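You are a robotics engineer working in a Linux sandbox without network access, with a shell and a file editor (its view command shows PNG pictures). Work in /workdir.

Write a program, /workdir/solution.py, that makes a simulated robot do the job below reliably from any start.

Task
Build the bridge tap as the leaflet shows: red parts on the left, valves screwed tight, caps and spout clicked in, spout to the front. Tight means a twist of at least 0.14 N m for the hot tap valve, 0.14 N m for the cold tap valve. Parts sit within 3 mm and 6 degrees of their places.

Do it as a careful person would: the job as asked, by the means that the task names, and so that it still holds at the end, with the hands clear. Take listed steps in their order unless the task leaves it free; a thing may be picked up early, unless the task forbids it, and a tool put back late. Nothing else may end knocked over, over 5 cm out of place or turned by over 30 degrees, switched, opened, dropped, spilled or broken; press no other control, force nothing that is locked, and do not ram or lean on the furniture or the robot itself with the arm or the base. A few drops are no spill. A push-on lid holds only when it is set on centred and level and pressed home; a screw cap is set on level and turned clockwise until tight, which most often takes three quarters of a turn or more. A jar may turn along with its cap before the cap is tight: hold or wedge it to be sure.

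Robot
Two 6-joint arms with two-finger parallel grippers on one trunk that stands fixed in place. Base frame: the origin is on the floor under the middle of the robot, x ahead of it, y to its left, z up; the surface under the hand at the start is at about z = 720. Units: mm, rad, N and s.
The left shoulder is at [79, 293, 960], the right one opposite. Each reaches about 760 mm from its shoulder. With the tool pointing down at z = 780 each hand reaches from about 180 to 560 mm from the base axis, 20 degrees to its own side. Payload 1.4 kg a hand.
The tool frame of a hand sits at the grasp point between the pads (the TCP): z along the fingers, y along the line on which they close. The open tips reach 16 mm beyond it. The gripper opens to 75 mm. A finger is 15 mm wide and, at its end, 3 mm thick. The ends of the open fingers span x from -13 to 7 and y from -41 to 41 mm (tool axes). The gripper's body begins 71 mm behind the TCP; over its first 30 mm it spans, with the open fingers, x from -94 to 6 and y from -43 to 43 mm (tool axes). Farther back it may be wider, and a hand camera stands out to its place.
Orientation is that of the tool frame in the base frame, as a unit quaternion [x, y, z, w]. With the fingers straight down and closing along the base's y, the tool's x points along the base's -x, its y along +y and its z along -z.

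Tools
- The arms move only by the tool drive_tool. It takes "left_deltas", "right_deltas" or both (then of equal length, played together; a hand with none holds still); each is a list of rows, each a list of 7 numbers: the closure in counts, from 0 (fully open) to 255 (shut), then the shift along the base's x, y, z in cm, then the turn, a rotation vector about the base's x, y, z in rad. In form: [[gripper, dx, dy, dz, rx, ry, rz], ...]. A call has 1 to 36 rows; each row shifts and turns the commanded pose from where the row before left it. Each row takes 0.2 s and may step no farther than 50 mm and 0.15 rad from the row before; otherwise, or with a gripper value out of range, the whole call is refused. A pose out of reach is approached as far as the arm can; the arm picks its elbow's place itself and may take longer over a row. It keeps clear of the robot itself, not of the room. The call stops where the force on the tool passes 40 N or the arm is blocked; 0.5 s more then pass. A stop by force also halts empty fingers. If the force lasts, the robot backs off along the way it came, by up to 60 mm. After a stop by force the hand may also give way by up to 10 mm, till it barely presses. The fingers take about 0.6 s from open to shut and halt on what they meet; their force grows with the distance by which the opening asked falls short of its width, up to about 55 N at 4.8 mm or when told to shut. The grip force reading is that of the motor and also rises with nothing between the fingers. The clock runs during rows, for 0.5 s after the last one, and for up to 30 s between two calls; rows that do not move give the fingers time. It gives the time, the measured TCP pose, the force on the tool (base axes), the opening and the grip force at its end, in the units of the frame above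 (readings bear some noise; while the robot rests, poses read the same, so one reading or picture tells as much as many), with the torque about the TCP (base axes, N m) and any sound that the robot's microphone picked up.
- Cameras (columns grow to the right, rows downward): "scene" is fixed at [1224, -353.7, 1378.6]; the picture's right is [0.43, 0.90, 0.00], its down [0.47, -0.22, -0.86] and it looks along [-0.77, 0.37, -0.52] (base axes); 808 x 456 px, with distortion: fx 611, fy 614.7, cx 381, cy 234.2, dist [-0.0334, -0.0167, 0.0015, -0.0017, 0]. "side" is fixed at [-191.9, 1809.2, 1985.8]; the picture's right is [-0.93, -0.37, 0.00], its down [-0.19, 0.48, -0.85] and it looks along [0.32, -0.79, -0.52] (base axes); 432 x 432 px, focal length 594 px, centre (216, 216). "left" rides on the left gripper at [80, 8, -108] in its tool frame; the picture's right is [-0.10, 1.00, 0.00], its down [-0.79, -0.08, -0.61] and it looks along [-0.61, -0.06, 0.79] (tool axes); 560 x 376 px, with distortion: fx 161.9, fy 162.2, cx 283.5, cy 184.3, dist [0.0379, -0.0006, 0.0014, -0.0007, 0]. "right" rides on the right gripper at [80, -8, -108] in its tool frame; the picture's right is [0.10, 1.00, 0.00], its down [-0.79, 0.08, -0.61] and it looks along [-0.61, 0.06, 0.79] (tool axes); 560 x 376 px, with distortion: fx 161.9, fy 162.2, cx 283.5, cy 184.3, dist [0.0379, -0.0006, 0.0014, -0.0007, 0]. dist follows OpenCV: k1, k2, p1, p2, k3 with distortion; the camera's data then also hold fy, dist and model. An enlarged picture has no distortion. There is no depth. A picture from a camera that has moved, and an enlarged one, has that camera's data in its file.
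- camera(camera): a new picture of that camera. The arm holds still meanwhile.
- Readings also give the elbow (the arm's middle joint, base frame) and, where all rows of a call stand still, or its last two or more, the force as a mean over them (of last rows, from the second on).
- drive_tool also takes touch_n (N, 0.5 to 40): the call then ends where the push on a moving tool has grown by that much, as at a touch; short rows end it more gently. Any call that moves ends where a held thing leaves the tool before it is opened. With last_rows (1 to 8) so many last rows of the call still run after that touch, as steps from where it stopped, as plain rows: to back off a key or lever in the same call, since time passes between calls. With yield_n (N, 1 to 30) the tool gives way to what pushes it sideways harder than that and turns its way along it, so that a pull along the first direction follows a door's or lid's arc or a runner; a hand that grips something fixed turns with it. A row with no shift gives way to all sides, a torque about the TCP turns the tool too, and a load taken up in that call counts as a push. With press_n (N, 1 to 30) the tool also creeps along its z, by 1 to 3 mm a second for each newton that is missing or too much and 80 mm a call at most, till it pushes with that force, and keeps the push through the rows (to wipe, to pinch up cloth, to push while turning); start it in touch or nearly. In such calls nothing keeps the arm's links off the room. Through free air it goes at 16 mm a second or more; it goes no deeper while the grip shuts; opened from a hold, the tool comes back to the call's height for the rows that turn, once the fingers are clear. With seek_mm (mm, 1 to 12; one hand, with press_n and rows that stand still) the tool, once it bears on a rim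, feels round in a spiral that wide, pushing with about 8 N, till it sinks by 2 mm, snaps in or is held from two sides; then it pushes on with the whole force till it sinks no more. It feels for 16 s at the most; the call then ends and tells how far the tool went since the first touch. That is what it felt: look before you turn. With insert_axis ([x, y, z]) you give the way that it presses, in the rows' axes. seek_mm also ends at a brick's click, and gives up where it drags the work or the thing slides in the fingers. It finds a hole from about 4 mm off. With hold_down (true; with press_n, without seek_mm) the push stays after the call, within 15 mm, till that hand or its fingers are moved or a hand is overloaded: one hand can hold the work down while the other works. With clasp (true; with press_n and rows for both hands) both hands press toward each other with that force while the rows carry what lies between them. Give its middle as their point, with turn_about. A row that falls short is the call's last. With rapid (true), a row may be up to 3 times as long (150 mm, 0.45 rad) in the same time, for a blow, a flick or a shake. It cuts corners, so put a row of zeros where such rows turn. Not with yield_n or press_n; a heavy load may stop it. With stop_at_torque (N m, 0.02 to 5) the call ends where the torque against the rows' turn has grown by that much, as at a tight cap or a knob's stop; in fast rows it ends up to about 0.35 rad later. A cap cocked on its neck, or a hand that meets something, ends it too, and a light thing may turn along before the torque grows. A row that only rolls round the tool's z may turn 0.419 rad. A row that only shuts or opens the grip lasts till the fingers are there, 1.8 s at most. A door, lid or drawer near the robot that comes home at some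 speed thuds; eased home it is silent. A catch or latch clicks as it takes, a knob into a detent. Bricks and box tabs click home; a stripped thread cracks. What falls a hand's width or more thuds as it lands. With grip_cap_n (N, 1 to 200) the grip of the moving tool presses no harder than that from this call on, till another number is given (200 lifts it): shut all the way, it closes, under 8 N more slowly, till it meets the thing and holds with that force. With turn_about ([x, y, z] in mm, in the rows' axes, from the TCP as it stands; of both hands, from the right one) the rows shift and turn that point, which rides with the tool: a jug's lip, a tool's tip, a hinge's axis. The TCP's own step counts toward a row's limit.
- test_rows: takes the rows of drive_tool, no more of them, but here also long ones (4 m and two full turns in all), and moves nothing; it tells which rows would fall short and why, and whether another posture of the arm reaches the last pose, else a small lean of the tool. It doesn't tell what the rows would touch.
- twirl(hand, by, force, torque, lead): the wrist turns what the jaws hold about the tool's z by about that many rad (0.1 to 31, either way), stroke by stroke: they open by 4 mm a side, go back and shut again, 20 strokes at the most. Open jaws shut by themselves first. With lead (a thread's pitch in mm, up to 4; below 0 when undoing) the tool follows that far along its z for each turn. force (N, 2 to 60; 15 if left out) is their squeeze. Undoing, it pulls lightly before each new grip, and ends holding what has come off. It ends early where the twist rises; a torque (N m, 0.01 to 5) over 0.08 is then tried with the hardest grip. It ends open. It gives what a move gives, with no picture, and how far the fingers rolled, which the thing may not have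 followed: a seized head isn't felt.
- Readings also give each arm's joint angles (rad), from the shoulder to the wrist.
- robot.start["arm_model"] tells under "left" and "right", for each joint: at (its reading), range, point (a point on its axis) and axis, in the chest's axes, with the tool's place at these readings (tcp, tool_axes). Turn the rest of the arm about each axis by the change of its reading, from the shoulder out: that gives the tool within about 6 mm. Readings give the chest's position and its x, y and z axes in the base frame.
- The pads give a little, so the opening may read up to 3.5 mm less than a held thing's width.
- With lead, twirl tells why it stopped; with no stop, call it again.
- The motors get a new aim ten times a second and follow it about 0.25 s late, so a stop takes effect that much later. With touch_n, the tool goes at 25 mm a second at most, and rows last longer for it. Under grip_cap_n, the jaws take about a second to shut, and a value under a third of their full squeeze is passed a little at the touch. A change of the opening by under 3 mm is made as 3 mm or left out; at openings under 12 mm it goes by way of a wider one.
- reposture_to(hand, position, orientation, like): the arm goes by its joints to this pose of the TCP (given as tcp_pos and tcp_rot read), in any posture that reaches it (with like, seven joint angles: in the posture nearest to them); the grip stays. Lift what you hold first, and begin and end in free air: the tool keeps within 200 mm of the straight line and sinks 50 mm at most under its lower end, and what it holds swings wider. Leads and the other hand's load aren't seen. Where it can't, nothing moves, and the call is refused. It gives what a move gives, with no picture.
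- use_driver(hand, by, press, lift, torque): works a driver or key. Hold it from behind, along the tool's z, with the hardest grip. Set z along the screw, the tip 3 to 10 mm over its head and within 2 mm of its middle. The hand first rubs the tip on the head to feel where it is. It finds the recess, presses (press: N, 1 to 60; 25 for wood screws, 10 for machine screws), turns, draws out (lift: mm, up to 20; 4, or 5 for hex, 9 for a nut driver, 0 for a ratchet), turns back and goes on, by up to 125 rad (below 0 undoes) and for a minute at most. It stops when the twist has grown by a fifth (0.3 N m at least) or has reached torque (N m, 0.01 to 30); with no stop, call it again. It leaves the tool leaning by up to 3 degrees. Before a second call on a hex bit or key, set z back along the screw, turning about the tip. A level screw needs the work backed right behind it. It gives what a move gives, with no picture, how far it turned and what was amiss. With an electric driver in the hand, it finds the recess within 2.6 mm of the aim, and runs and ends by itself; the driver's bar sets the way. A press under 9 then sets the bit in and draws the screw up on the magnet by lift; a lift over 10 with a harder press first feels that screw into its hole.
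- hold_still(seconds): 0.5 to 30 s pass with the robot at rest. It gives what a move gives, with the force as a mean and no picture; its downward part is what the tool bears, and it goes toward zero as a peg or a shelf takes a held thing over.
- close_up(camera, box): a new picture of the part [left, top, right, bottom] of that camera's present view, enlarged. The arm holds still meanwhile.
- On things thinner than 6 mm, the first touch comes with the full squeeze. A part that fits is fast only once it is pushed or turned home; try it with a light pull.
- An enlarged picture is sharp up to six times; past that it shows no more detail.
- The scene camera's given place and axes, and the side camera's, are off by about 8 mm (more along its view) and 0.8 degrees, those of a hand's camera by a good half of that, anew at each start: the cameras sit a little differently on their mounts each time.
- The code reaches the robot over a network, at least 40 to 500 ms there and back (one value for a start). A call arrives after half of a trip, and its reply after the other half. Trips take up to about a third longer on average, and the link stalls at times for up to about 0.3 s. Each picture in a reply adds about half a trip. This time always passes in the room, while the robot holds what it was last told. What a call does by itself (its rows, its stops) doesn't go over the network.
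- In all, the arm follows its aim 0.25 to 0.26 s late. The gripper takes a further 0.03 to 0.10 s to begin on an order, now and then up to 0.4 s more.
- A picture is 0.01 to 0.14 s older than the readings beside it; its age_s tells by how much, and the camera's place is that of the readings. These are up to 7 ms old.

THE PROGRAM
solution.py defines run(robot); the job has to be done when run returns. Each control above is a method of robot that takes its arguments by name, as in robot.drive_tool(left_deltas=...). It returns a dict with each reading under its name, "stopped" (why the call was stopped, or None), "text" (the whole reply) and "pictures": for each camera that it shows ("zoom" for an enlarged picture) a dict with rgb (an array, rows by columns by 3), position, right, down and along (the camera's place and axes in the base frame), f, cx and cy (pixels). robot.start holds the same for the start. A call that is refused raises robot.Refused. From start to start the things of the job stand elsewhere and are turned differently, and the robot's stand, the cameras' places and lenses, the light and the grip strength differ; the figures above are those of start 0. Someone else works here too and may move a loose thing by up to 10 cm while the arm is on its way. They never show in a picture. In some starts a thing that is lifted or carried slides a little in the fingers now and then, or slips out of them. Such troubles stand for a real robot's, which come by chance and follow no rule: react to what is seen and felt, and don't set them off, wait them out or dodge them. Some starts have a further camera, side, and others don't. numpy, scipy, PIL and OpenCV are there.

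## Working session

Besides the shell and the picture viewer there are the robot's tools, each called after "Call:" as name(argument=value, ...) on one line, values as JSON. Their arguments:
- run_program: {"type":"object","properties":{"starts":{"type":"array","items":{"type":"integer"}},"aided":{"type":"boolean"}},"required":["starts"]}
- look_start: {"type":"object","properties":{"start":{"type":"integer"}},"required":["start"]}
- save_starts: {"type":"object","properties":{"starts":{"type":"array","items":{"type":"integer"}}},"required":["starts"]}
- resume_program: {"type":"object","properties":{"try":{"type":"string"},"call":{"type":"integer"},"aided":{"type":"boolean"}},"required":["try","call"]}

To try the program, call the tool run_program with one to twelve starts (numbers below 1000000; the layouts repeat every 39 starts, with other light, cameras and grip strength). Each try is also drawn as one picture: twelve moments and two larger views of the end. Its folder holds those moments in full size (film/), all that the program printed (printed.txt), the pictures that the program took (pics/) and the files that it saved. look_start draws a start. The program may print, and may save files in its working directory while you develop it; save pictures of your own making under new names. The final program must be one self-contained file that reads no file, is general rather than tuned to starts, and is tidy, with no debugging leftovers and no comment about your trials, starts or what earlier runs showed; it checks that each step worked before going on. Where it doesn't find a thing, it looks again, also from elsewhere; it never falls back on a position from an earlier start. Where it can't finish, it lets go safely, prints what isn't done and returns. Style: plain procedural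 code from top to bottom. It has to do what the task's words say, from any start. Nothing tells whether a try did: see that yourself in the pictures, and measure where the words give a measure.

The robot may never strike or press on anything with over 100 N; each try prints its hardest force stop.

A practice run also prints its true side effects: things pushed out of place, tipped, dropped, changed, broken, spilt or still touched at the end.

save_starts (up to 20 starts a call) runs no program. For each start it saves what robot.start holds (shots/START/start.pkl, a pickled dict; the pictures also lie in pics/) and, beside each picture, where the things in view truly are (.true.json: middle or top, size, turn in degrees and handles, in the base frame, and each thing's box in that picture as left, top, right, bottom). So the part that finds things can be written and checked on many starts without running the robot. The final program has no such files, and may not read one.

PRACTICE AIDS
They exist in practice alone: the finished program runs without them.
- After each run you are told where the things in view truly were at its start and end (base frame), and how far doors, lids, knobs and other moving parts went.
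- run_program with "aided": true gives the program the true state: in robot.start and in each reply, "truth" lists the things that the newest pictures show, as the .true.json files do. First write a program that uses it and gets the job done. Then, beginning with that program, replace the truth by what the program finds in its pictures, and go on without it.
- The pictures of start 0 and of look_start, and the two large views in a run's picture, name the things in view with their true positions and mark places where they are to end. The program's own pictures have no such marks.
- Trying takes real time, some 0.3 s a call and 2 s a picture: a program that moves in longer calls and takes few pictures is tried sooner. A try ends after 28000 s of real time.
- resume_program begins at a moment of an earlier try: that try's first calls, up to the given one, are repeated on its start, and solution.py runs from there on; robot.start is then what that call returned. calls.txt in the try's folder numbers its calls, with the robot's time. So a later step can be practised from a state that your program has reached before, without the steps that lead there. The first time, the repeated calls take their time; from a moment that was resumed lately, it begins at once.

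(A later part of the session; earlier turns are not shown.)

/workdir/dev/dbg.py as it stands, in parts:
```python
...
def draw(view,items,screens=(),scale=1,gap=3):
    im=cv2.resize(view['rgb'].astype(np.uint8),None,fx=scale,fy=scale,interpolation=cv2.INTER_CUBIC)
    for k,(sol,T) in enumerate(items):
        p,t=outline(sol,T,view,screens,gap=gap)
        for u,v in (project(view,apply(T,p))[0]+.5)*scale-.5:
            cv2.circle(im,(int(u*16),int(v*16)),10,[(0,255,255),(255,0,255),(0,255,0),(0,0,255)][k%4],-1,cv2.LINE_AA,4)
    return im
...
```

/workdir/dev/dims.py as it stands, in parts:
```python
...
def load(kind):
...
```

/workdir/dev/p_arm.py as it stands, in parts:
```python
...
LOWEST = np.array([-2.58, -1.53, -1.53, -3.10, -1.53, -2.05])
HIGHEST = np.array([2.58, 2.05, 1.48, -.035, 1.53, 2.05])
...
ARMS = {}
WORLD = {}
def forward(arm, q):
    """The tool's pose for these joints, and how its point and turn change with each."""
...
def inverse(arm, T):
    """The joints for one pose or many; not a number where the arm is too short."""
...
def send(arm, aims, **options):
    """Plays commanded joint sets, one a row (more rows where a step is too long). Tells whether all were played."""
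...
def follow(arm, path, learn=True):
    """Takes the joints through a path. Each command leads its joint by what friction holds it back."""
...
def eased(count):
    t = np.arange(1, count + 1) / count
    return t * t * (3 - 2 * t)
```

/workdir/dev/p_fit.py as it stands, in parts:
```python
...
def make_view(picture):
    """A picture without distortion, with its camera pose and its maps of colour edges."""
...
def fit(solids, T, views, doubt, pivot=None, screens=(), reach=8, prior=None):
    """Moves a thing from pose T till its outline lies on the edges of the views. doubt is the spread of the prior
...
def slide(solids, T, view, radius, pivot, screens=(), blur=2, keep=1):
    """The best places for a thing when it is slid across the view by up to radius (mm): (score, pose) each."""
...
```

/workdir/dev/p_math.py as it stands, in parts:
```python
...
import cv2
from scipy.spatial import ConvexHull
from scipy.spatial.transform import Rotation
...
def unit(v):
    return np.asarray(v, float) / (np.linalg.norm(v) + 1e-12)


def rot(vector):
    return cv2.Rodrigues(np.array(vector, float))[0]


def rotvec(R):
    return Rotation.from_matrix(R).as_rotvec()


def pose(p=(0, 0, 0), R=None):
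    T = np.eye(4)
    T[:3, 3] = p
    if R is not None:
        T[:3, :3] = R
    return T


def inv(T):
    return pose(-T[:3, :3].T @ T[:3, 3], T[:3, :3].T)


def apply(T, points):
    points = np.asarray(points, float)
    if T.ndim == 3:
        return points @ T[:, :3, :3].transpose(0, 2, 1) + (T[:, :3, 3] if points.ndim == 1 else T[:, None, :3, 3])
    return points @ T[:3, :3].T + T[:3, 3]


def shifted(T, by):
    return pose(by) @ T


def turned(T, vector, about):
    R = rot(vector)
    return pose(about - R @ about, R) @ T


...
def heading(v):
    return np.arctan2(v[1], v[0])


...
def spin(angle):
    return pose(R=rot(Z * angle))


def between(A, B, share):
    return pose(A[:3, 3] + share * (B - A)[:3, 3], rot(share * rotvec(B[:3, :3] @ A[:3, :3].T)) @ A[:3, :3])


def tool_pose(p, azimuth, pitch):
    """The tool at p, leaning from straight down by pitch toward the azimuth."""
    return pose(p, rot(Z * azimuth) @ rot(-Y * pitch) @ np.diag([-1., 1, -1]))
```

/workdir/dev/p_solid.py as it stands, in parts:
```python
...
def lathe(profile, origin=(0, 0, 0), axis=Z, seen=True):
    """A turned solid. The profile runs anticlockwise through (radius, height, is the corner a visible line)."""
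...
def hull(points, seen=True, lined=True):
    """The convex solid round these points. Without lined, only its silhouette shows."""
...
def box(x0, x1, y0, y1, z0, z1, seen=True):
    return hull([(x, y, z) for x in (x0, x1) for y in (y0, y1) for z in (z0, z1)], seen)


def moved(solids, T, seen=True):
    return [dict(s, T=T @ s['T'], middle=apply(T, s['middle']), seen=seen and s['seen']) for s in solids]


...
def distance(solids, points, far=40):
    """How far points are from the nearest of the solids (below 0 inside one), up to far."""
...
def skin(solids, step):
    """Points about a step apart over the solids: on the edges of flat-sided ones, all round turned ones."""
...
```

View /workdir/pics/a.png

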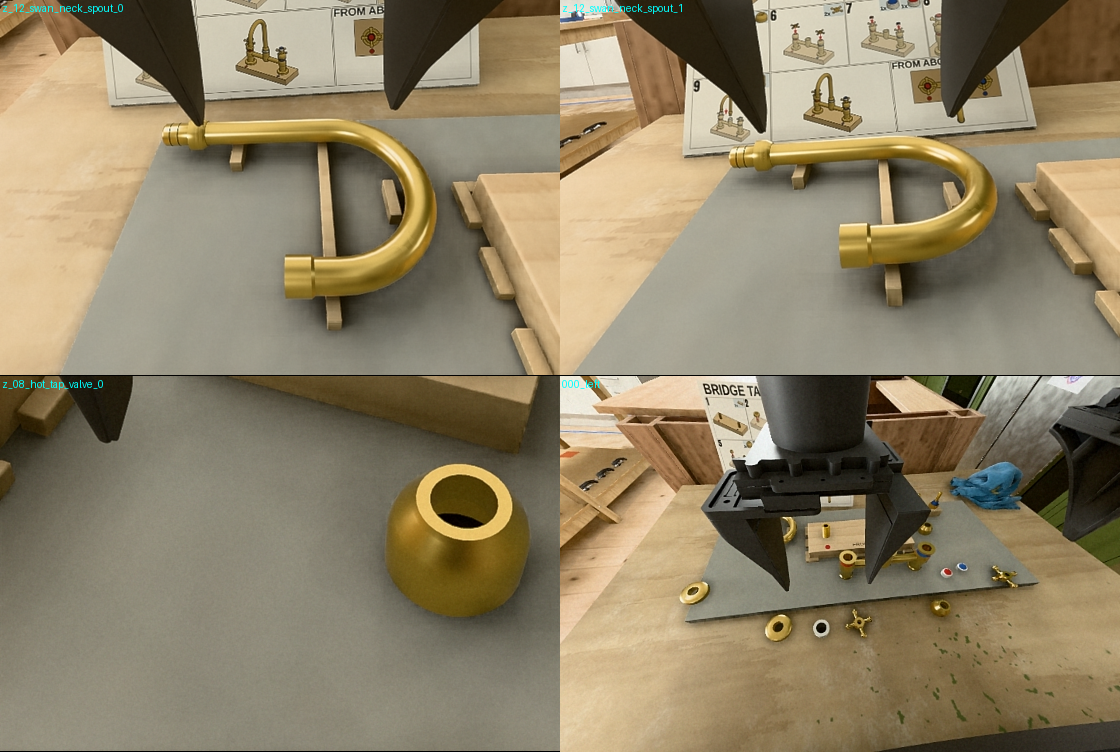

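```bash
cd /workdir/dev; cat > p_parts.py <<'E'
from p_solid import *

# ---------------------------------------------------------------- the kit, each part upright on its own origin

TABLE, BOARD = -48, -30  # heights under the deck's top
PAD = np.array([0, 0, 9.])  # the point between the finger pads that grips


def make_deck():
    solids = [box(-54.3, 54.3, -139.3, 139.3, -29.3, -.4)]
    for y in (-90, 90):
        solids.append(lathe([(9.9, 0, 1), (9.9, 30.5, 0), (7, 34, 1), (5.4, 34, 1), (5.4, 10, 0), (0, 10, 0)], (0, y, 0)))
        solids.append(lathe([(6.4, -1, 0), (6.4, .1, 1), (0, .1, 0)], (-42, y, 0)))
    return solids


def make_body():
    pillar = [(10.9, 20, 0), (10.9, 0, 1), (16.7, 0, 1), (16.7, 4, 1), (15, 7.3, 0), (15, 25.4, 0), (17.5, 32, 0),
              (17.5, 48.4, 0), (16, 55, 0), (16, 56, 1), (16, 63, 1), (18, 65.7, 1), (18, 70, 1), (10.2, 70, 1),
              (10.2, 50, 0), (0, 50, 0)]
    boss = [(0, 26, 0), (12.5, 26, 0), (15.75, 32.2, 0), (15.75, 73.7, 0), (17.4, 75, 1), (17.4, 78, 1), (12.6, 78, 1),
            (12.6, 50, 0), (0, 50, 0)]
    return [lathe([(9.65, -75, 0), (9.65, 75, 0)], (0, 0, 40.2), Y), lathe(boss), lathe(pillar, 90 * Y), lathe(pillar, -90 * Y)]


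def make_valve():
    nut = [(13.34 * np.cos(a), 13.34 * np.sin(a), z) for a in np.arange(6) * np.pi / 3 for z in (0, 12)]
    return [hull(nut), lathe([(0, -20, 0), (8.5, -20, 1), (9.7, -18.5, 0), (9.7, 0, 0)]),
            lathe([(10.4, 12, 0), (10.4, 12.5, 1), (7.7, 12.5, 1), (7.7, 19.9, 1), (4.1, 19.9, 1), (4.1, 46.1, 0),
                   (3, 48, 1), (0, 48, 0)])]


def make_handle():
    spoke = [(3.9, 11.3, 0), (3.2, 19.9, 0)] + [(5.5 * np.cos(a), 25.5 + 5.5 * np.sin(a), 0) for a in (-.5, 0, .5, 1, 1.57)]
    hub = lathe([(4.6, 0, 1), (11.3, 0, 1), (11.3, 13.75, 1), (10, 16, 1), (4.6, 16, 1), (4.6, 0, 1)])
    return [hub] + [lathe(spoke, 8.15 * Z, way) for way in (X, Y, -X, -Y)]


def make_spout():
    stem = [(0, 0, 0), (9.3, 0, 1), (9.8, 2.9, 0), (9.8, 23.5, 1), (14, 23.5, 1), (14, 29.7, 0), (11, 37.7, 1),
            (9.7, 37.7, 1), (9.7, 143.5, 0)]
    outlet = [(0, 110.9, 0), (11.25, 110.9, 1), (11.25, 126.1, 1), (9.7, 128.4, 0), (9.7, 143.5, 0)]
    bend = [np.array([60 * np.cos(a) - 60, 0, 143.5 + 60 * np.sin(a)]) for a in np.linspace(0, np.pi, 13)]
    return [lathe(stem), lathe(outlet, -120 * X)] + [lathe([(9.7, 0, 0), (9.7, np.linalg.norm(b - a), 0)], a, b - a)
                                                     for a, b in zip(bend, bend[1:])]


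def make_kind(solids, order, entry, clear, grips, offset=0):
    """order: into how many like positions the part turns (0: round). entry, clear: at what height over its seat it
    first bears, and is free to move aside. grips: width, pad height, range of the tool's lean (degrees) and cost."""
    turns = [spin(a) for a in np.arange(order or 24) * 2 * np.pi / (order or 24)]
    sides = np.arange(24) * np.pi / 12 if order == 1 else [offset]
    holds = [(tool_pose(height * Z, side, np.radians(degrees)) @ pose(-PAD), width, cost)
             for width, height, first, last, cost in grips for degrees in np.arange(first, last + 1, 7.5) for side in sides]
    points = skin(solids, 9)
    return dict(solids=solids, order=order, entry=entry, clear=clear, turns=np.array(turns), skin=points,
                middle=(points.min(0) + points.max(0)) / 2, holds=np.array([h[0] for h in holds]),
                widths=np.array([h[1] for h in holds]), costs=np.array([h[2] for h in holds], float))


KINDS = dict(
    flange=make_kind([lathe([(10.9, 0, 1), (27, 0, 1), (27, 7.85, 1), (22, 10.1, 0), (16, 12, 0), (10.9, 12, 1),
                             (10.9, 0, 1)])], 0, 34, 34, [(54, 11.3, -45, 67.5, 0), (54, 1, 112.5, 225, 0)]),
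    body=make_kind(make_body(), 1, 22, 22, [(35, 63, -67.5, 157.5, 0)]),
    valve=make_kind(make_valve(), 6, 20, 20, [(23.1, 12, -45, 75, 0), (15.4, 23.5, -45, 75, 4), (8.2, 36, 0, 352.5, 8)]),
    shroud=make_kind([lathe([(14.2, 0, 1), (18.5, 0, 1), (18.5, 12.4, 0), (16.9, 17, 0), (12.2, 24, 1), (8.4, 24, 1),
                             (8.4, 14, 1), (14.2, 14, 1), (14.2, 0, 1)])], 0, 12, 48,
                     [(37, 11.8, -45, 67.5, 0), (37, 6, 75, 105, 0), (37, 3, 112.5, 225, 0), (37, 6, 232.5, 307.5, 0)]),
    handle=make_kind(make_handle(), 4, 24, 24, [(22.6, 16, -45, 67.5, 0), (22.6, .3, 112.5, 225, 0)], np.pi / 4),
    cap=make_kind([lathe([(0, 0, 0), (11, 0, 1), (11, 9.1, 0), (9.1, 10.3, 0), (8.8, 10.3, 1), (5.4, 11.6, 0),
                          (0, 12.2, 0)])], 0, 8, 8,
                  [(22, 11.3, -45, 67.5, 0), (22, 5, 75, 105, 0), (22, 1, 112.5, 225, 0), (22, 5, 232.5, 307.5, 0)]),
    bush=make_kind([lathe([(10.2, 0, 1), (11, 0, 1), (12.6, 1.5, 0), (12.6, 26, 1), (16, 26, 1), (16, 35, 1),
                           (10.2, 35, 1), (10.2, 0, 1)])], 0, 26, 26,
                   [(32, 37, -45, 67.5, 0), (32, 30.5, 75, 105, 0), (25.2, 10, 112.5, 225, 0), (32, 30.5, 232.5, 307.5, 0)]),
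    spout=make_kind(make_spout(), 1, 23.5, 23.5, [(19.4, 105, 45, 135, 0), (19.4, 105, 225, 315, 1)]))
DECK = make_deck()


def make_fingers(gap):
    solids = []
    for side in (1, -1):
        tip = [(6.1, 0, 16), (6.1, 2.8, 16), (6.5, 0, 15.6), (6.5, 2.8, 15.6), (-5.7, 0, 16), (-5.7, 2.8, 16)]
        knee = [(6.5, .7, -11.1), (6.5, 7.6, -11.1), (-29, .7, -11.1), (-29, 4.6, -11.1)]
        root = [(6.5, 2.3, -40), (6.5, 19.7, -40), (-53.7, 2.8, -40), (-53.7, 13.7, -40)]
        for corners in (tip + knee, knee + root):
            s = hull((np.array(corners) + Y * gap / 2) * [1, side, 1], lined=False)
            outer = (s['start'][:, 2] != s['end'][:, 2]) | (s['start'][:, 2] > 10)
            solids.append(dict(s, start=s['start'][outer], end=s['end'][outer], faces=s['faces'][outer]))
    return solids


def make_gripper(gap):
    solids = make_fingers(gap) + [box(-94, 6, -43, 43, -90, -71, False),
                                  lathe([(0, -195, 0), (30, -195, 0), (30, -90, 0), (0, -90, 0)], -44 * X, seen=False)]
    for side in (1, -1):
        corners = [(x, side * (gap / 2 + y), z) for y in (2, 25) for x, z in ((6.5, -40), (-54, -40), (6.5, -71), (-94, -71))]
        solids.append(hull(corners, False))
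    return solids


def make_feelers():
    """Points over the hand: place in the tool's frame, share of the opening that shifts it, room that it needs."""
    rows = []
    for side in (1, -1):
        for z, thick, room in ((15.6, 2.8, 1), (8, 4.2, 1.5), (0, 5.6, 2.5), (-11, 7.6, 3), (-25, 13.5, 4), (-40, 20, 5),
                               (-55, 25, 6), (-71, 25, 6)):
            far = -5.7 - .857 * (16 - z) if z > -50 else -94 + 1.2 * (z + 71)
            for x in np.linspace(6.2, far, 2 + int((6 - far) / 30)):
                rows += [(x, side * y, z, side / 2, room) for y in (0, thick)]
    rows += [(x, y, z, 0, 6) for x in (6, -44, -94) for y in (-43, -14, 14, 43) for z in (-71, -90)]
    rows += [(-44, 0, z, 0, 38) for z in (-120, -160, -195)] + [(x, 0, -120, 0, 12) for x in (5, 30, 55)]
    rows += [(88 - .61 * a + .79 * b, y, -118 + .79 * a + .61 * b, 0, 4)
             for a in (-12, 12) for b in (-12, 12) for y in (-20, -7, 7, 20)]
    return np.array(rows, float)


FEELERS = make_feelers()
E
cat > p_see.py <<'E'
from p_arm import *
from p_parts import *

# ---------------------------------------------------------------- where the hands truly are

POSTURE = np.array([0, .3, 0, -1, 0, 0])
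ARM_DOUBT = np.r_[np.full(6, .03), np.full(6, .006), 6, 6, 6, .012, .012, .012, 2, 2, 2]


def set_up_cameras(robot):
    for hand, arm in ARMS.items():
        picture = robot.start['pictures'][hand]
        arm['optics'] = {key: picture[key] for key in ('f', 'fy', 'cx', 'cy', 'dist')}
        arm['size'] = np.array(picture['rgb'].shape[1::-1], float)
        arm['mount'] = inv(forward(arm, arm['q'])[0]) @ make_view(picture)['T']
        arm.update(lens=arm['mount'], errors=np.zeros(21), sightings=[], part=None)


def lens_on_wrist(arm, errors):
    return arm['mount'] @ pose(errors[12:15], rot(errors[15:18]))


def camera_pose(arm, q, errors):
    """errors: the joints' offsets and scales, the camera's shift and turn on its mount, the shift of the arm's foot."""
    T = forward(arm, q + errors[:6] + errors[6:12] * (q - POSTURE))[0]
    return shifted(T, errors[18:]) @ lens_on_wrist(arm, errors)


def tool(arm, q=None):
    return camera_pose(arm, arm['q'] if q is None else q, arm['errors']) @ inv(arm['lens'])


def joints(arm, T):
    """The joint readings at which the tool truly has the pose (or poses) T."""
    e = arm['errors']
    q = inverse(arm, pose(-e[18:]) @ T @ (arm['lens'] @ inv(lens_on_wrist(arm, e))))
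    return (q - e[:6] + e[6:12] * POSTURE) / (1 + e[6:12])


def calibrate():
    """Finds the errors of both arms, and the level deck's place, that best explain all sightings of the deck."""
    def deck(x):
        return pose(x[42:45], rot(Z * x[45]))

    def misses(x):
        found = []
        for arm, errors in zip(ARMS.values(), x[:42].reshape(2, 21)):
            found.append(errors / ARM_DOUBT)
            for q, seen in arm['sightings']:
                D = inv(deck(x)) @ camera_pose(arm, q, errors) @ seen
                found.append(np.r_[D[:3, 3] / .7, rotvec(D[:3, :3]) / .003])
        return np.concatenate(found)

    x = np.r_[ARMS['left']['errors'], ARMS['right']['errors'], WORLD['deck'][:3, 3], heading(WORLD['deck'][:3, 0])]
    scale = np.r_[ARM_DOUBT, ARM_DOUBT, 5, 5, 5, .01]
    for loss in ('linear', 'cauchy'):
        x = least_squares(misses, x, x_scale=scale, loss=loss, f_scale=2.5, max_nfev=6).x
    ARMS['left']['errors'], ARMS['right']['errors'], WORLD['deck'] = x[:21], x[21:42], deck(x)
    log('calibrated', [len(a['sightings']) for a in ARMS.values()], 'rms', np.sqrt(np.mean(misses(x) ** 2)), 'deck', x[42:])  # dev


# ---------------------------------------------------------------- pictures

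def pixels(arm, camera, points):
    c = apply(inv(camera), points)
    o = arm['optics']
    x = c[..., :2] / np.maximum(c[..., 2:], 20)
    r2 = np.minimum((x * x).sum(-1, keepdims=True), 6)
    return x * (1 + o['dist'][0] * r2 + o['dist'][1] * r2 * r2) * [o['f'], o['fy']] + [o['cx'], o['cy']]


def look(arm, points, margin=8):
    """An enlarged picture from the hand's camera that takes in these points, and margin (mm) round them."""
    camera = camera_pose(arm, arm['q'], arm['errors'])
    uv = np.clip(pixels(arm, camera, points), 0, arm['size'])
    extra = margin * arm['optics']['f'] / np.linalg.norm(np.mean(points, 0) - camera[:3, 3])
    size = arm['size'] * np.clip(((np.ptp(uv, axis=0) + 2 * extra) / arm['size']).max(), .17, 1)
    corner = np.clip((uv.min(0) + uv.max(0) - size) / 2, 0, arm['size'] - size)
    reply = WORLD['robot'].close_up(camera=arm['hand'], box=[int(v) for v in np.r_[corner, corner + size]])
    view = make_view(reply['pictures']['zoom'])
    view.update(T=camera, q=arm['q'], tool=tool(arm), hand=moved(make_gripper(arm['gap']), tool(arm), False))
    return view


def seek(solids, T, views, doubt, pivot, screens=(), radius=8, twists=()):
    """Fits a thing that is near pose T, also from other places across the first view and under the given twists."""
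    starts = [T]
    for twist in [np.zeros(3), *twists]:
        found = slide(solids, turned(T, twist, apply(T, pivot)), views[0], radius, pivot, screens, 3, 1 if len(twists) else 2)
        starts += [S for _, S in found]
    fits = [fit(solids, S, views, doubt, pivot, screens, 10) for S in starts]
    best = max(range(len(fits)), key=lambda k: fits[k][1] + .02 * (k == 0))
    return fits[best][:2]


def sight_fingers(arm):
    """Finds how the camera truly sits behind the open fingers."""
    fingers = make_fingers(arm['gap'])
    view = look(arm, apply(tool(arm), [(6, -46, 16), (6, 46, 16), (-15, -46, -15), (-15, 46, -15)]), 6)
    view['T'] = arm['mount']
    nearer = [shifted(np.eye(4), arm['mount'][:3, 2] * d) for d in (-8, 0, 8)]
    T, share = max((seek(fingers, S, [view], [8, 8, 8, .006, .002, .006], PAD, radius=18) for S in nearer), key=lambda f: f[1])
    show(view, [(fingers, T)], 'fingers %.2f %s' % (share, T[:3, 3].round(1)))  # dev
    if share > arm.get('lens_share', .4):
        arm['lens'], arm['lens_share'] = inv(T) @ arm['mount'], share
    return share > .62


def sight_deck(arm, radius):
    """One more sighting of the bare deck for the calibration."""
    D = WORLD['deck']
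    view = look(arm, apply(D, [(x, y, z) for x in (-55, 55) for y in (-140, 140) for z in (-30, 20)]), radius)
    twists = [view['T'][:3, 2] * a for a in (-.07, -.035, .035, .07)] if radius > 20 else []
    T, share = seek(DECK, D, [view], [12, 12, 12, .05, .05, .05], np.zeros(3), view['hand'], radius, twists)
    T, share, _ = fit(DECK, T, [view], [12, 12, 12, .05, .05, .05], screens=view['hand'])
    show(view, [(DECK, T)], 'deck %.2f %s' % (share, (T - D)[:3, 3].round(1)))  # dev
    if share > .45:
        arm['sightings'].append((view['q'], inv(view['T']) @ T))
    return share > .45
E
cat > p_plan.py <<'E'
from p_see import *

# ---------------------------------------------------------------- room for the hand

SAFE_LOW = LOWEST + [.1, .1, .58, .1, .12, .12]
SAFE_HIGH = HIGHEST - [.1, .1, .1, .08, .12, .12]
FRAME = [box(-60, 130, -400, 400, 810, 885, False)] + [box(10, 115, y - 55, y + 55, 885, 1010, False) for y in (-300, 300)]
BENCH = [box(-900, 900, -1200, 1200, TABLE - 60, TABLE, False), box(-185, 145, -400, 400, TABLE - 20, BOARD, False),
         box(-66, 66, -151, 151, BOARD - 10, BOARD + 10, False),
         hull([(x + (z + 48) * .2, y, z) for x in (175, 400) for y in (-700, 700) for z in (-48, 260)], False)]


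def placed(part):
    return moved(part['kind']['solids'], part['T'])


def surroundings(*but):
    """All that a hand must keep off, but for the given parts and those that are held."""
    solids = FRAME + moved(BENCH + DECK, WORLD['deck']) + WORLD['rests']
    for part in WORLD['parts']:
        if part['T'] is not None and not any(part is other for other in but + tuple(a['part'] for a in ARMS.values())):
            solids = solids + placed(part)
    return solids


def feelers(gap):
    return FEELERS[:, :3] + np.outer(FEELERS[:, 3] * gap, Y)


def room(poses, gaps, solids):
    """For tool poses: how much more room than needed the finger tips have, and the rest of the hand."""
    spare = np.empty((len(poses), len(FEELERS)))
    for k in range(0, len(poses), 150):
        T = poses[k:k + 150]
        points = apply(T, FEELERS[:, :3]) + (FEELERS[:, 3] * gaps[k:k + 150, None])[..., None] * T[:, None, :3, 1]
        spare[k:k + 150] = distance(solids, points, 52) - FEELERS[:, 4]
    tips = FEELERS[:, 2] > -5
    return spare[:, tips].min(1), spare[:, ~tips].min(1)


def comfort(q):
    """How well the arm likes these joints: minus infinity near a limit or out of reach."""
    margin = np.minimum(q - SAFE_LOW, SAFE_HIGH - q)
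    score = -8 * np.maximum(0, .25 - margin).sum(-1) - 3 * q[..., 4] ** 2 - .5 * q[..., 5] ** 2
    return np.where((margin > 0).all(-1), score, -np.inf)


def opening(width):
    return np.minimum(width + 17, 75)


def back_off(T, name):
    """The way in which the hand leaves a part, and by which it comes."""
    return unit(-T[:3, 2] + .3 * Z) if name == 'spout' and abs(T[2, 2]) < .5 else Z


def rate_holds(part, T, rise, solids, allowed=None, hands=('left', 'right')):
    """Rates each way of holding a part at pose T, for a hand that also goes straight up from there by rise.
    Gives for each hand the score of each hold, and the tool's pose."""
    kind = part['kind']
    poses = (T @ kind['turns'])[None] @ kind['holds'][:, None]
    solids = solids + moved(kind['solids'], T)
    rated = {}
    for hand in hands:
        arm = ARMS[hand]
        score = np.minimum(comfort(joints(arm, poses)), comfort(joints(arm, shifted(poses, rise * Z)))) - kind['costs'][:, None]
        if allowed is not None:
            score[~np.isfinite(allowed[hand])] = -np.inf
        spare = np.full(score.shape, 10.)
        for height in (0, .3 * rise, rise):
            k = np.nonzero(np.isfinite(score))
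            if len(k[0]):
                tips, rest = room(shifted(poses[k], height * Z), opening(kind['widths'][k[0]]) + 3, solids)
                spare[k] = np.minimum(spare[k], rest)
                score[k] = np.where((tips > 0) & (rest > 0), score[k], -np.inf)
        k = np.nonzero(np.isfinite(score))
        if len(k[0]):
            eyes, aim = apply(shifted(poses[k], .8 * rise * Z), arm['lens'][:3, 3]), apply(poses[k], PAD)
            lines = eyes[:, None] + np.linspace(.1, .75, 8)[:, None] * (aim - eyes)[:, None]
            score[k] -= .5 * (10 - np.maximum(0, distance(solids[:-len(kind['solids'])], lines, 10).min(1)))
        score += 6 * np.sqrt(np.maximum(spare, 0) / 10)
        best = score.argmax(1)
        rated[hand] = score.max(1), poses[np.arange(len(best)), best]
    return {hand: r[0] for hand, r in rated.items()}, {hand: r[1] for hand, r in rated.items()}


def best_hold(first, second):
    """The hand and hold that do best at both ends of a move, with their score."""
    score, hand, k = max((s.max(), hand, int(s.argmax())) for hand, s in
                         ((hand, (first[hand] + second[hand]) / 4 + np.minimum(first[hand], second[hand]) / 2) for hand in first))
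    return score, hand, k


# ---------------------------------------------------------------- moves

JOINT_STEP = np.array([.05, .05, .06, .1, .12, .16])


def glide(arm, goal, pace=14, learn=True):
    """Takes the tool along a straight line, by pace (mm) a row on average."""
    start = tool(arm)
    length = np.linalg.norm((goal - start)[:3, 3]) + 200 * np.linalg.norm(rotvec(goal[:3, :3] @ start[:3, :3].T))
    path = joints(arm, np.array([between(start, goal, t) for t in eased(int(length / pace) + 2)]))
    return np.isfinite(path).all() and follow(arm, path, learn)


def steer(arm, goal, within=(1.2, 1.2, .025, .025), point=PAD, along=Z, tries=5):
    """Corrects the tool till a point of it is within bounds (sideways, height, tilt, turn), by as few joints as will
    do, the wrist first. Sideways is measured across the direction along."""
    weigh = np.diag(1 / np.array(within)[[0, 0, 1, 2, 2, 3]])
    weigh[:2, 2] = -along[:2] / along[2] / within[0]
    for attempt in range(tries + 1):
        T = tool(arm)
        miss = weigh @ np.r_[apply(goal, point) - apply(T, point), rotvec(goal[:3, :3] @ T[:3, :3].T)]
        if np.abs(np.r_[np.hypot(*miss[:2]), miss[2:]]).max() < 1 or attempt == tries:
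            log('steer', attempt, miss)  # dev
            return attempt < tries
        J = weigh @ rates(arm, point)
        for used in ([3, 4, 5], [0, 3, 4, 5], [1, 3, 4, 5], [0, 1, 3, 4, 5], [0, 1, 2, 3, 4, 5]):
            step = np.zeros(6)
            step[used] = np.linalg.solve(J[:, used].T @ J[:, used] + 100 * np.eye(len(used)), J[:, used].T @ miss)
            if np.abs(miss - J @ step).max() < .6:
                break
        follow(arm, [arm['q'] + step * t for t in eased(1 + int(np.abs(step).max() / .02))])


def rates(arm, point):
    """How a point of the tool, and its turn, change with each joint."""
    T = tool(arm)
    steps = [tool(arm, arm['q'] + step) for step in np.eye(6) * 1e-4]
    return np.array([np.r_[apply(S, point) - apply(T, point), rotvec(S[:3, :3] @ T[:3, :3].T)] for S in steps]).T * 1e4


def raised(arm, T, height):
    """Joints for a pose lifted to a height, drawn toward the arm as far as its reach asks."""
    inward = unit((arm['hub'] - T[:3, 3]) * [1, 1, 0])
    lift = max(0, height - T[2, 3])
    for share, pull in [(1, d) for d in range(0, 121, 15)] + [(.6, 0), (.6, 30), (.3, 0), (.3, 15)]:
        q = joints(arm, shifted(T, share * lift * Z + pull * inward))
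        if ((q > LOWEST + [.05, .05, .45, .05, .05, .05]) & (q < HIGHEST - .05)).all():
            return q
    return joints(arm, T)


def route(stations):
    """Rows of joints that run through these stations without a halt, slowly at both ends."""
    stations = np.array(stations)
    marks = np.r_[0, np.cumsum((np.abs(np.diff(stations, axis=0)) / JOINT_STEP).max(1) + 1e-6)]
    at = eased(int(marks[-1] * 1.15) + 3) * marks[-1]
    return np.array([np.interp(at, marks, column) for column in stations.T]).T


def travel(arm, goal):
    """Takes the hand, and what it holds, to a pose by the lowest way that keeps well clear of everything."""
    start, end = tool(arm), joints(arm, goal)
    other = ARMS['left' if arm['hand'] == 'right' else 'right']
    solids = surroundings() + moved(make_gripper(other['gap']), tool(other))
    points, needs = feelers(arm['gap']), FEELERS[:, 4]
    if arm['part']:
        carried = apply(arm['held'], arm['part']['kind']['skin'])
        points, needs = np.r_[points, carried], np.r_[needs, np.ones(len(carried))]
    best = None
    for height in WORLD['deck'][2, 3] + np.array([0, 60, 100, 140, 180, 230, 290, 360]):
        path = route([arm['q'], raised(arm, start, height), raised(arm, goal, height), end])
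        poses = np.array([tool(arm, q) for pair in zip((np.r_[[arm['q']], path[:-1]] + path) / 2, path) for q in pair])
        spare = (distance(solids, apply(poses, points), 65) - needs).min(1)
        away = [np.linalg.norm((poses - T)[:, :2, 3], axis=1) for T in (start, goal)]
        wanted = np.minimum(22, np.minimum(min(spare[0], 22) - 2 + away[0] * .4, min(spare[-1], 22) - 2 + away[1] * .4))
        if best is None or (spare - wanted).min() > best[0] + 1:
            best = (spare - wanted).min(), path
        if best[0] >= 0:
            break
    log('travel', arm['hand'], goal[:3, 3], 'rows', len(best[1]), 'spare', best[0])  # dev
    return follow(arm, best[1])


def park(arm):
    side = np.sign(arm['hub'][1])
    goal = tool_pose([270, side * 470, WORLD['deck'][2, 3] + 220], side * .65, .25)
    if np.linalg.norm((tool(arm) - goal)[:3, 3]) > 40:
        travel(arm, goal)


def take_turn(hand):
    """Gives the arm that is to work next, with the other out of its way."""
    park(ARMS['left' if hand == 'right' else 'right'])
    return ARMS[hand]


def set_gap(arm, gap):
    """Opens the fingers to a gap; 0 shuts them with all their force."""
    arm['grip'] = int(np.clip(255 * (1 - gap / 75), 0, 255))
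    send(arm, [arm['q'] + arm['slack'].mean(0)] * 2)
E
sed -i 's/^from scipy.spatial import ConvexHull/from scipy.optimize import least_squares\nfrom scipy.spatial import ConvexHull/' p_math.py
cat >> p_math.py <<'E'
from hooks import log, show, mark  # dev
E
cat > hooks.py <<'E'
import numpy as np, os, pickle, cv2, time
S=dict(calls=0,n=0,file=None,t=0,quiet=False)
np.set_printoptions(precision=2,suppress=True,linewidth=200)
def log(*a):
    if S['quiet']: return
    s='[%d %.0f] '%(S['calls'],S['t'])+' '.join(('%.2f'%x if isinstance(x,(float,np.floating)) else str(x)) for x in a)
    if S['file']: S['file'].write(s+'\n');S['file'].flush()
    else: print(s)
def show(view,items,label):
    S['n']+=1;log('#%d'%S['n'],label)
    if not S['file']: return
    import dbg
    os.makedirs('v',exist_ok=True)
    im=np.ascontiguousarray(dbg.draw(view,items,view.get('hand',()) if 'fingers' not in label else (),gap=7)[::-1,::-1])
    for c,w in(((0,0,0),3),((255,255,255),1)): cv2.putText(im,'%d %s'%(S['n'],label),(3,14),0,.45,c,w)
    cv2.imwrite('v/%03d.jpg'%S['n'],im[:,:,::-1],[1,88])
    keep={k:v for k,v in view.items() if k in('T','f','c','q','tool','gap')}
    pickle.dump((dict(keep,png=cv2.imencode('.png',view['rgb'].astype(np.uint8))[1]),[T for _,T in items],label),open('v/%03d.pkl'%S['n'],'wb'))
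def mark(tag):
    import p_arm,p_parts
    log('MARK',tag,'cpu %.0f'%time.process_time())
    if not S['file']: return
    os.makedirs('m',exist_ok=True)
    W={k:v for k,v in p_arm.WORLD.items() if k not in('robot','reply','views')}
    class P(pickle.Pickler):
        def persistent_id(s,o):
            for k,v in p_parts.KINDS.items():
                if o is v: return k
    with open('m/%04d.pkl'%S['calls'],'wb') as f: P(f).dump((W,p_arm.ARMS,S['n'],tag))
def restore(path,robot=None):
    import p_arm,p_parts
    class U(pickle.Unpickler):
        def persistent_load(s,k): return p_parts.KINDS[k]
    W,A,S['n'],tag=U(open(path,'rb')).load()
    p_arm.WORLD.update(W,robot=robot);p_arm.ARMS.update(A);S['calls']=int(os.path.basename(path)[:4])
class Proxy:
    def __init__(s,robot): s.r=robot;s.start=robot.start;s.Refused=robot.Refused;S['file']=open('log.txt','w');S['truth']=robot.start.get('truth')
    def __getattr__(s,k):
        f=getattr(s.r,k)
        def call(**o):
            r=f(**o);S['calls']+=1;S['t']=r.get('time_s',S['t'])
            if 'truth' in r and r['truth']: S['truth']=r['truth']
            extra=[l for l in r['text'].split('\n') if not l.startswith(('left','right','chest','time','stops so far'))]
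            if k!='close_up' and (extra or r.get('stopped')): log('REPLY',extra,[x for x in r if 'sound' in x])
            return r
        return call
E
python3 -c "
import time;t=time.time()
from p_plan import *
print(time.time()-t,len(FEELERS),{k:(len(v['holds']),len(v['skin'])) for k,v in KINDS.items()})"; head -20 ../runs/015_start1/calls.txt | cut -c1-150
```

```text
0.5297126770019531 142 {'flange': (32, 121), 'body': (744, 633), 'valve': (82, 81), 'shroud': (48, 101), 'handle': (32, 111), 'cap': (48, 32), 'bush': (48, 93), 'spout': (624, 367)}
1 7.9 s drive_tool
2 15.9 s drive_tool
3 20.6 s drive_tool
4 24.9 s drive_tool
5 25.2 s close_up
6 31.4 s drive_tool
7 31.6 s close_up
8 38.0 s drive_tool
9 38.3 s close_up
10 40.0 s drive_tool
11 40.4 s close_up
12 42.1 s drive_tool
13 42.4 s close_up
14 47.4 s drive_tool
15 47.7 s close_up
16 49.9 s drive_tool
17 51.8 s drive_tool
18 52.1 s close_up
19 54.2 s drive_tool
20 56.2 s drive_tool
```

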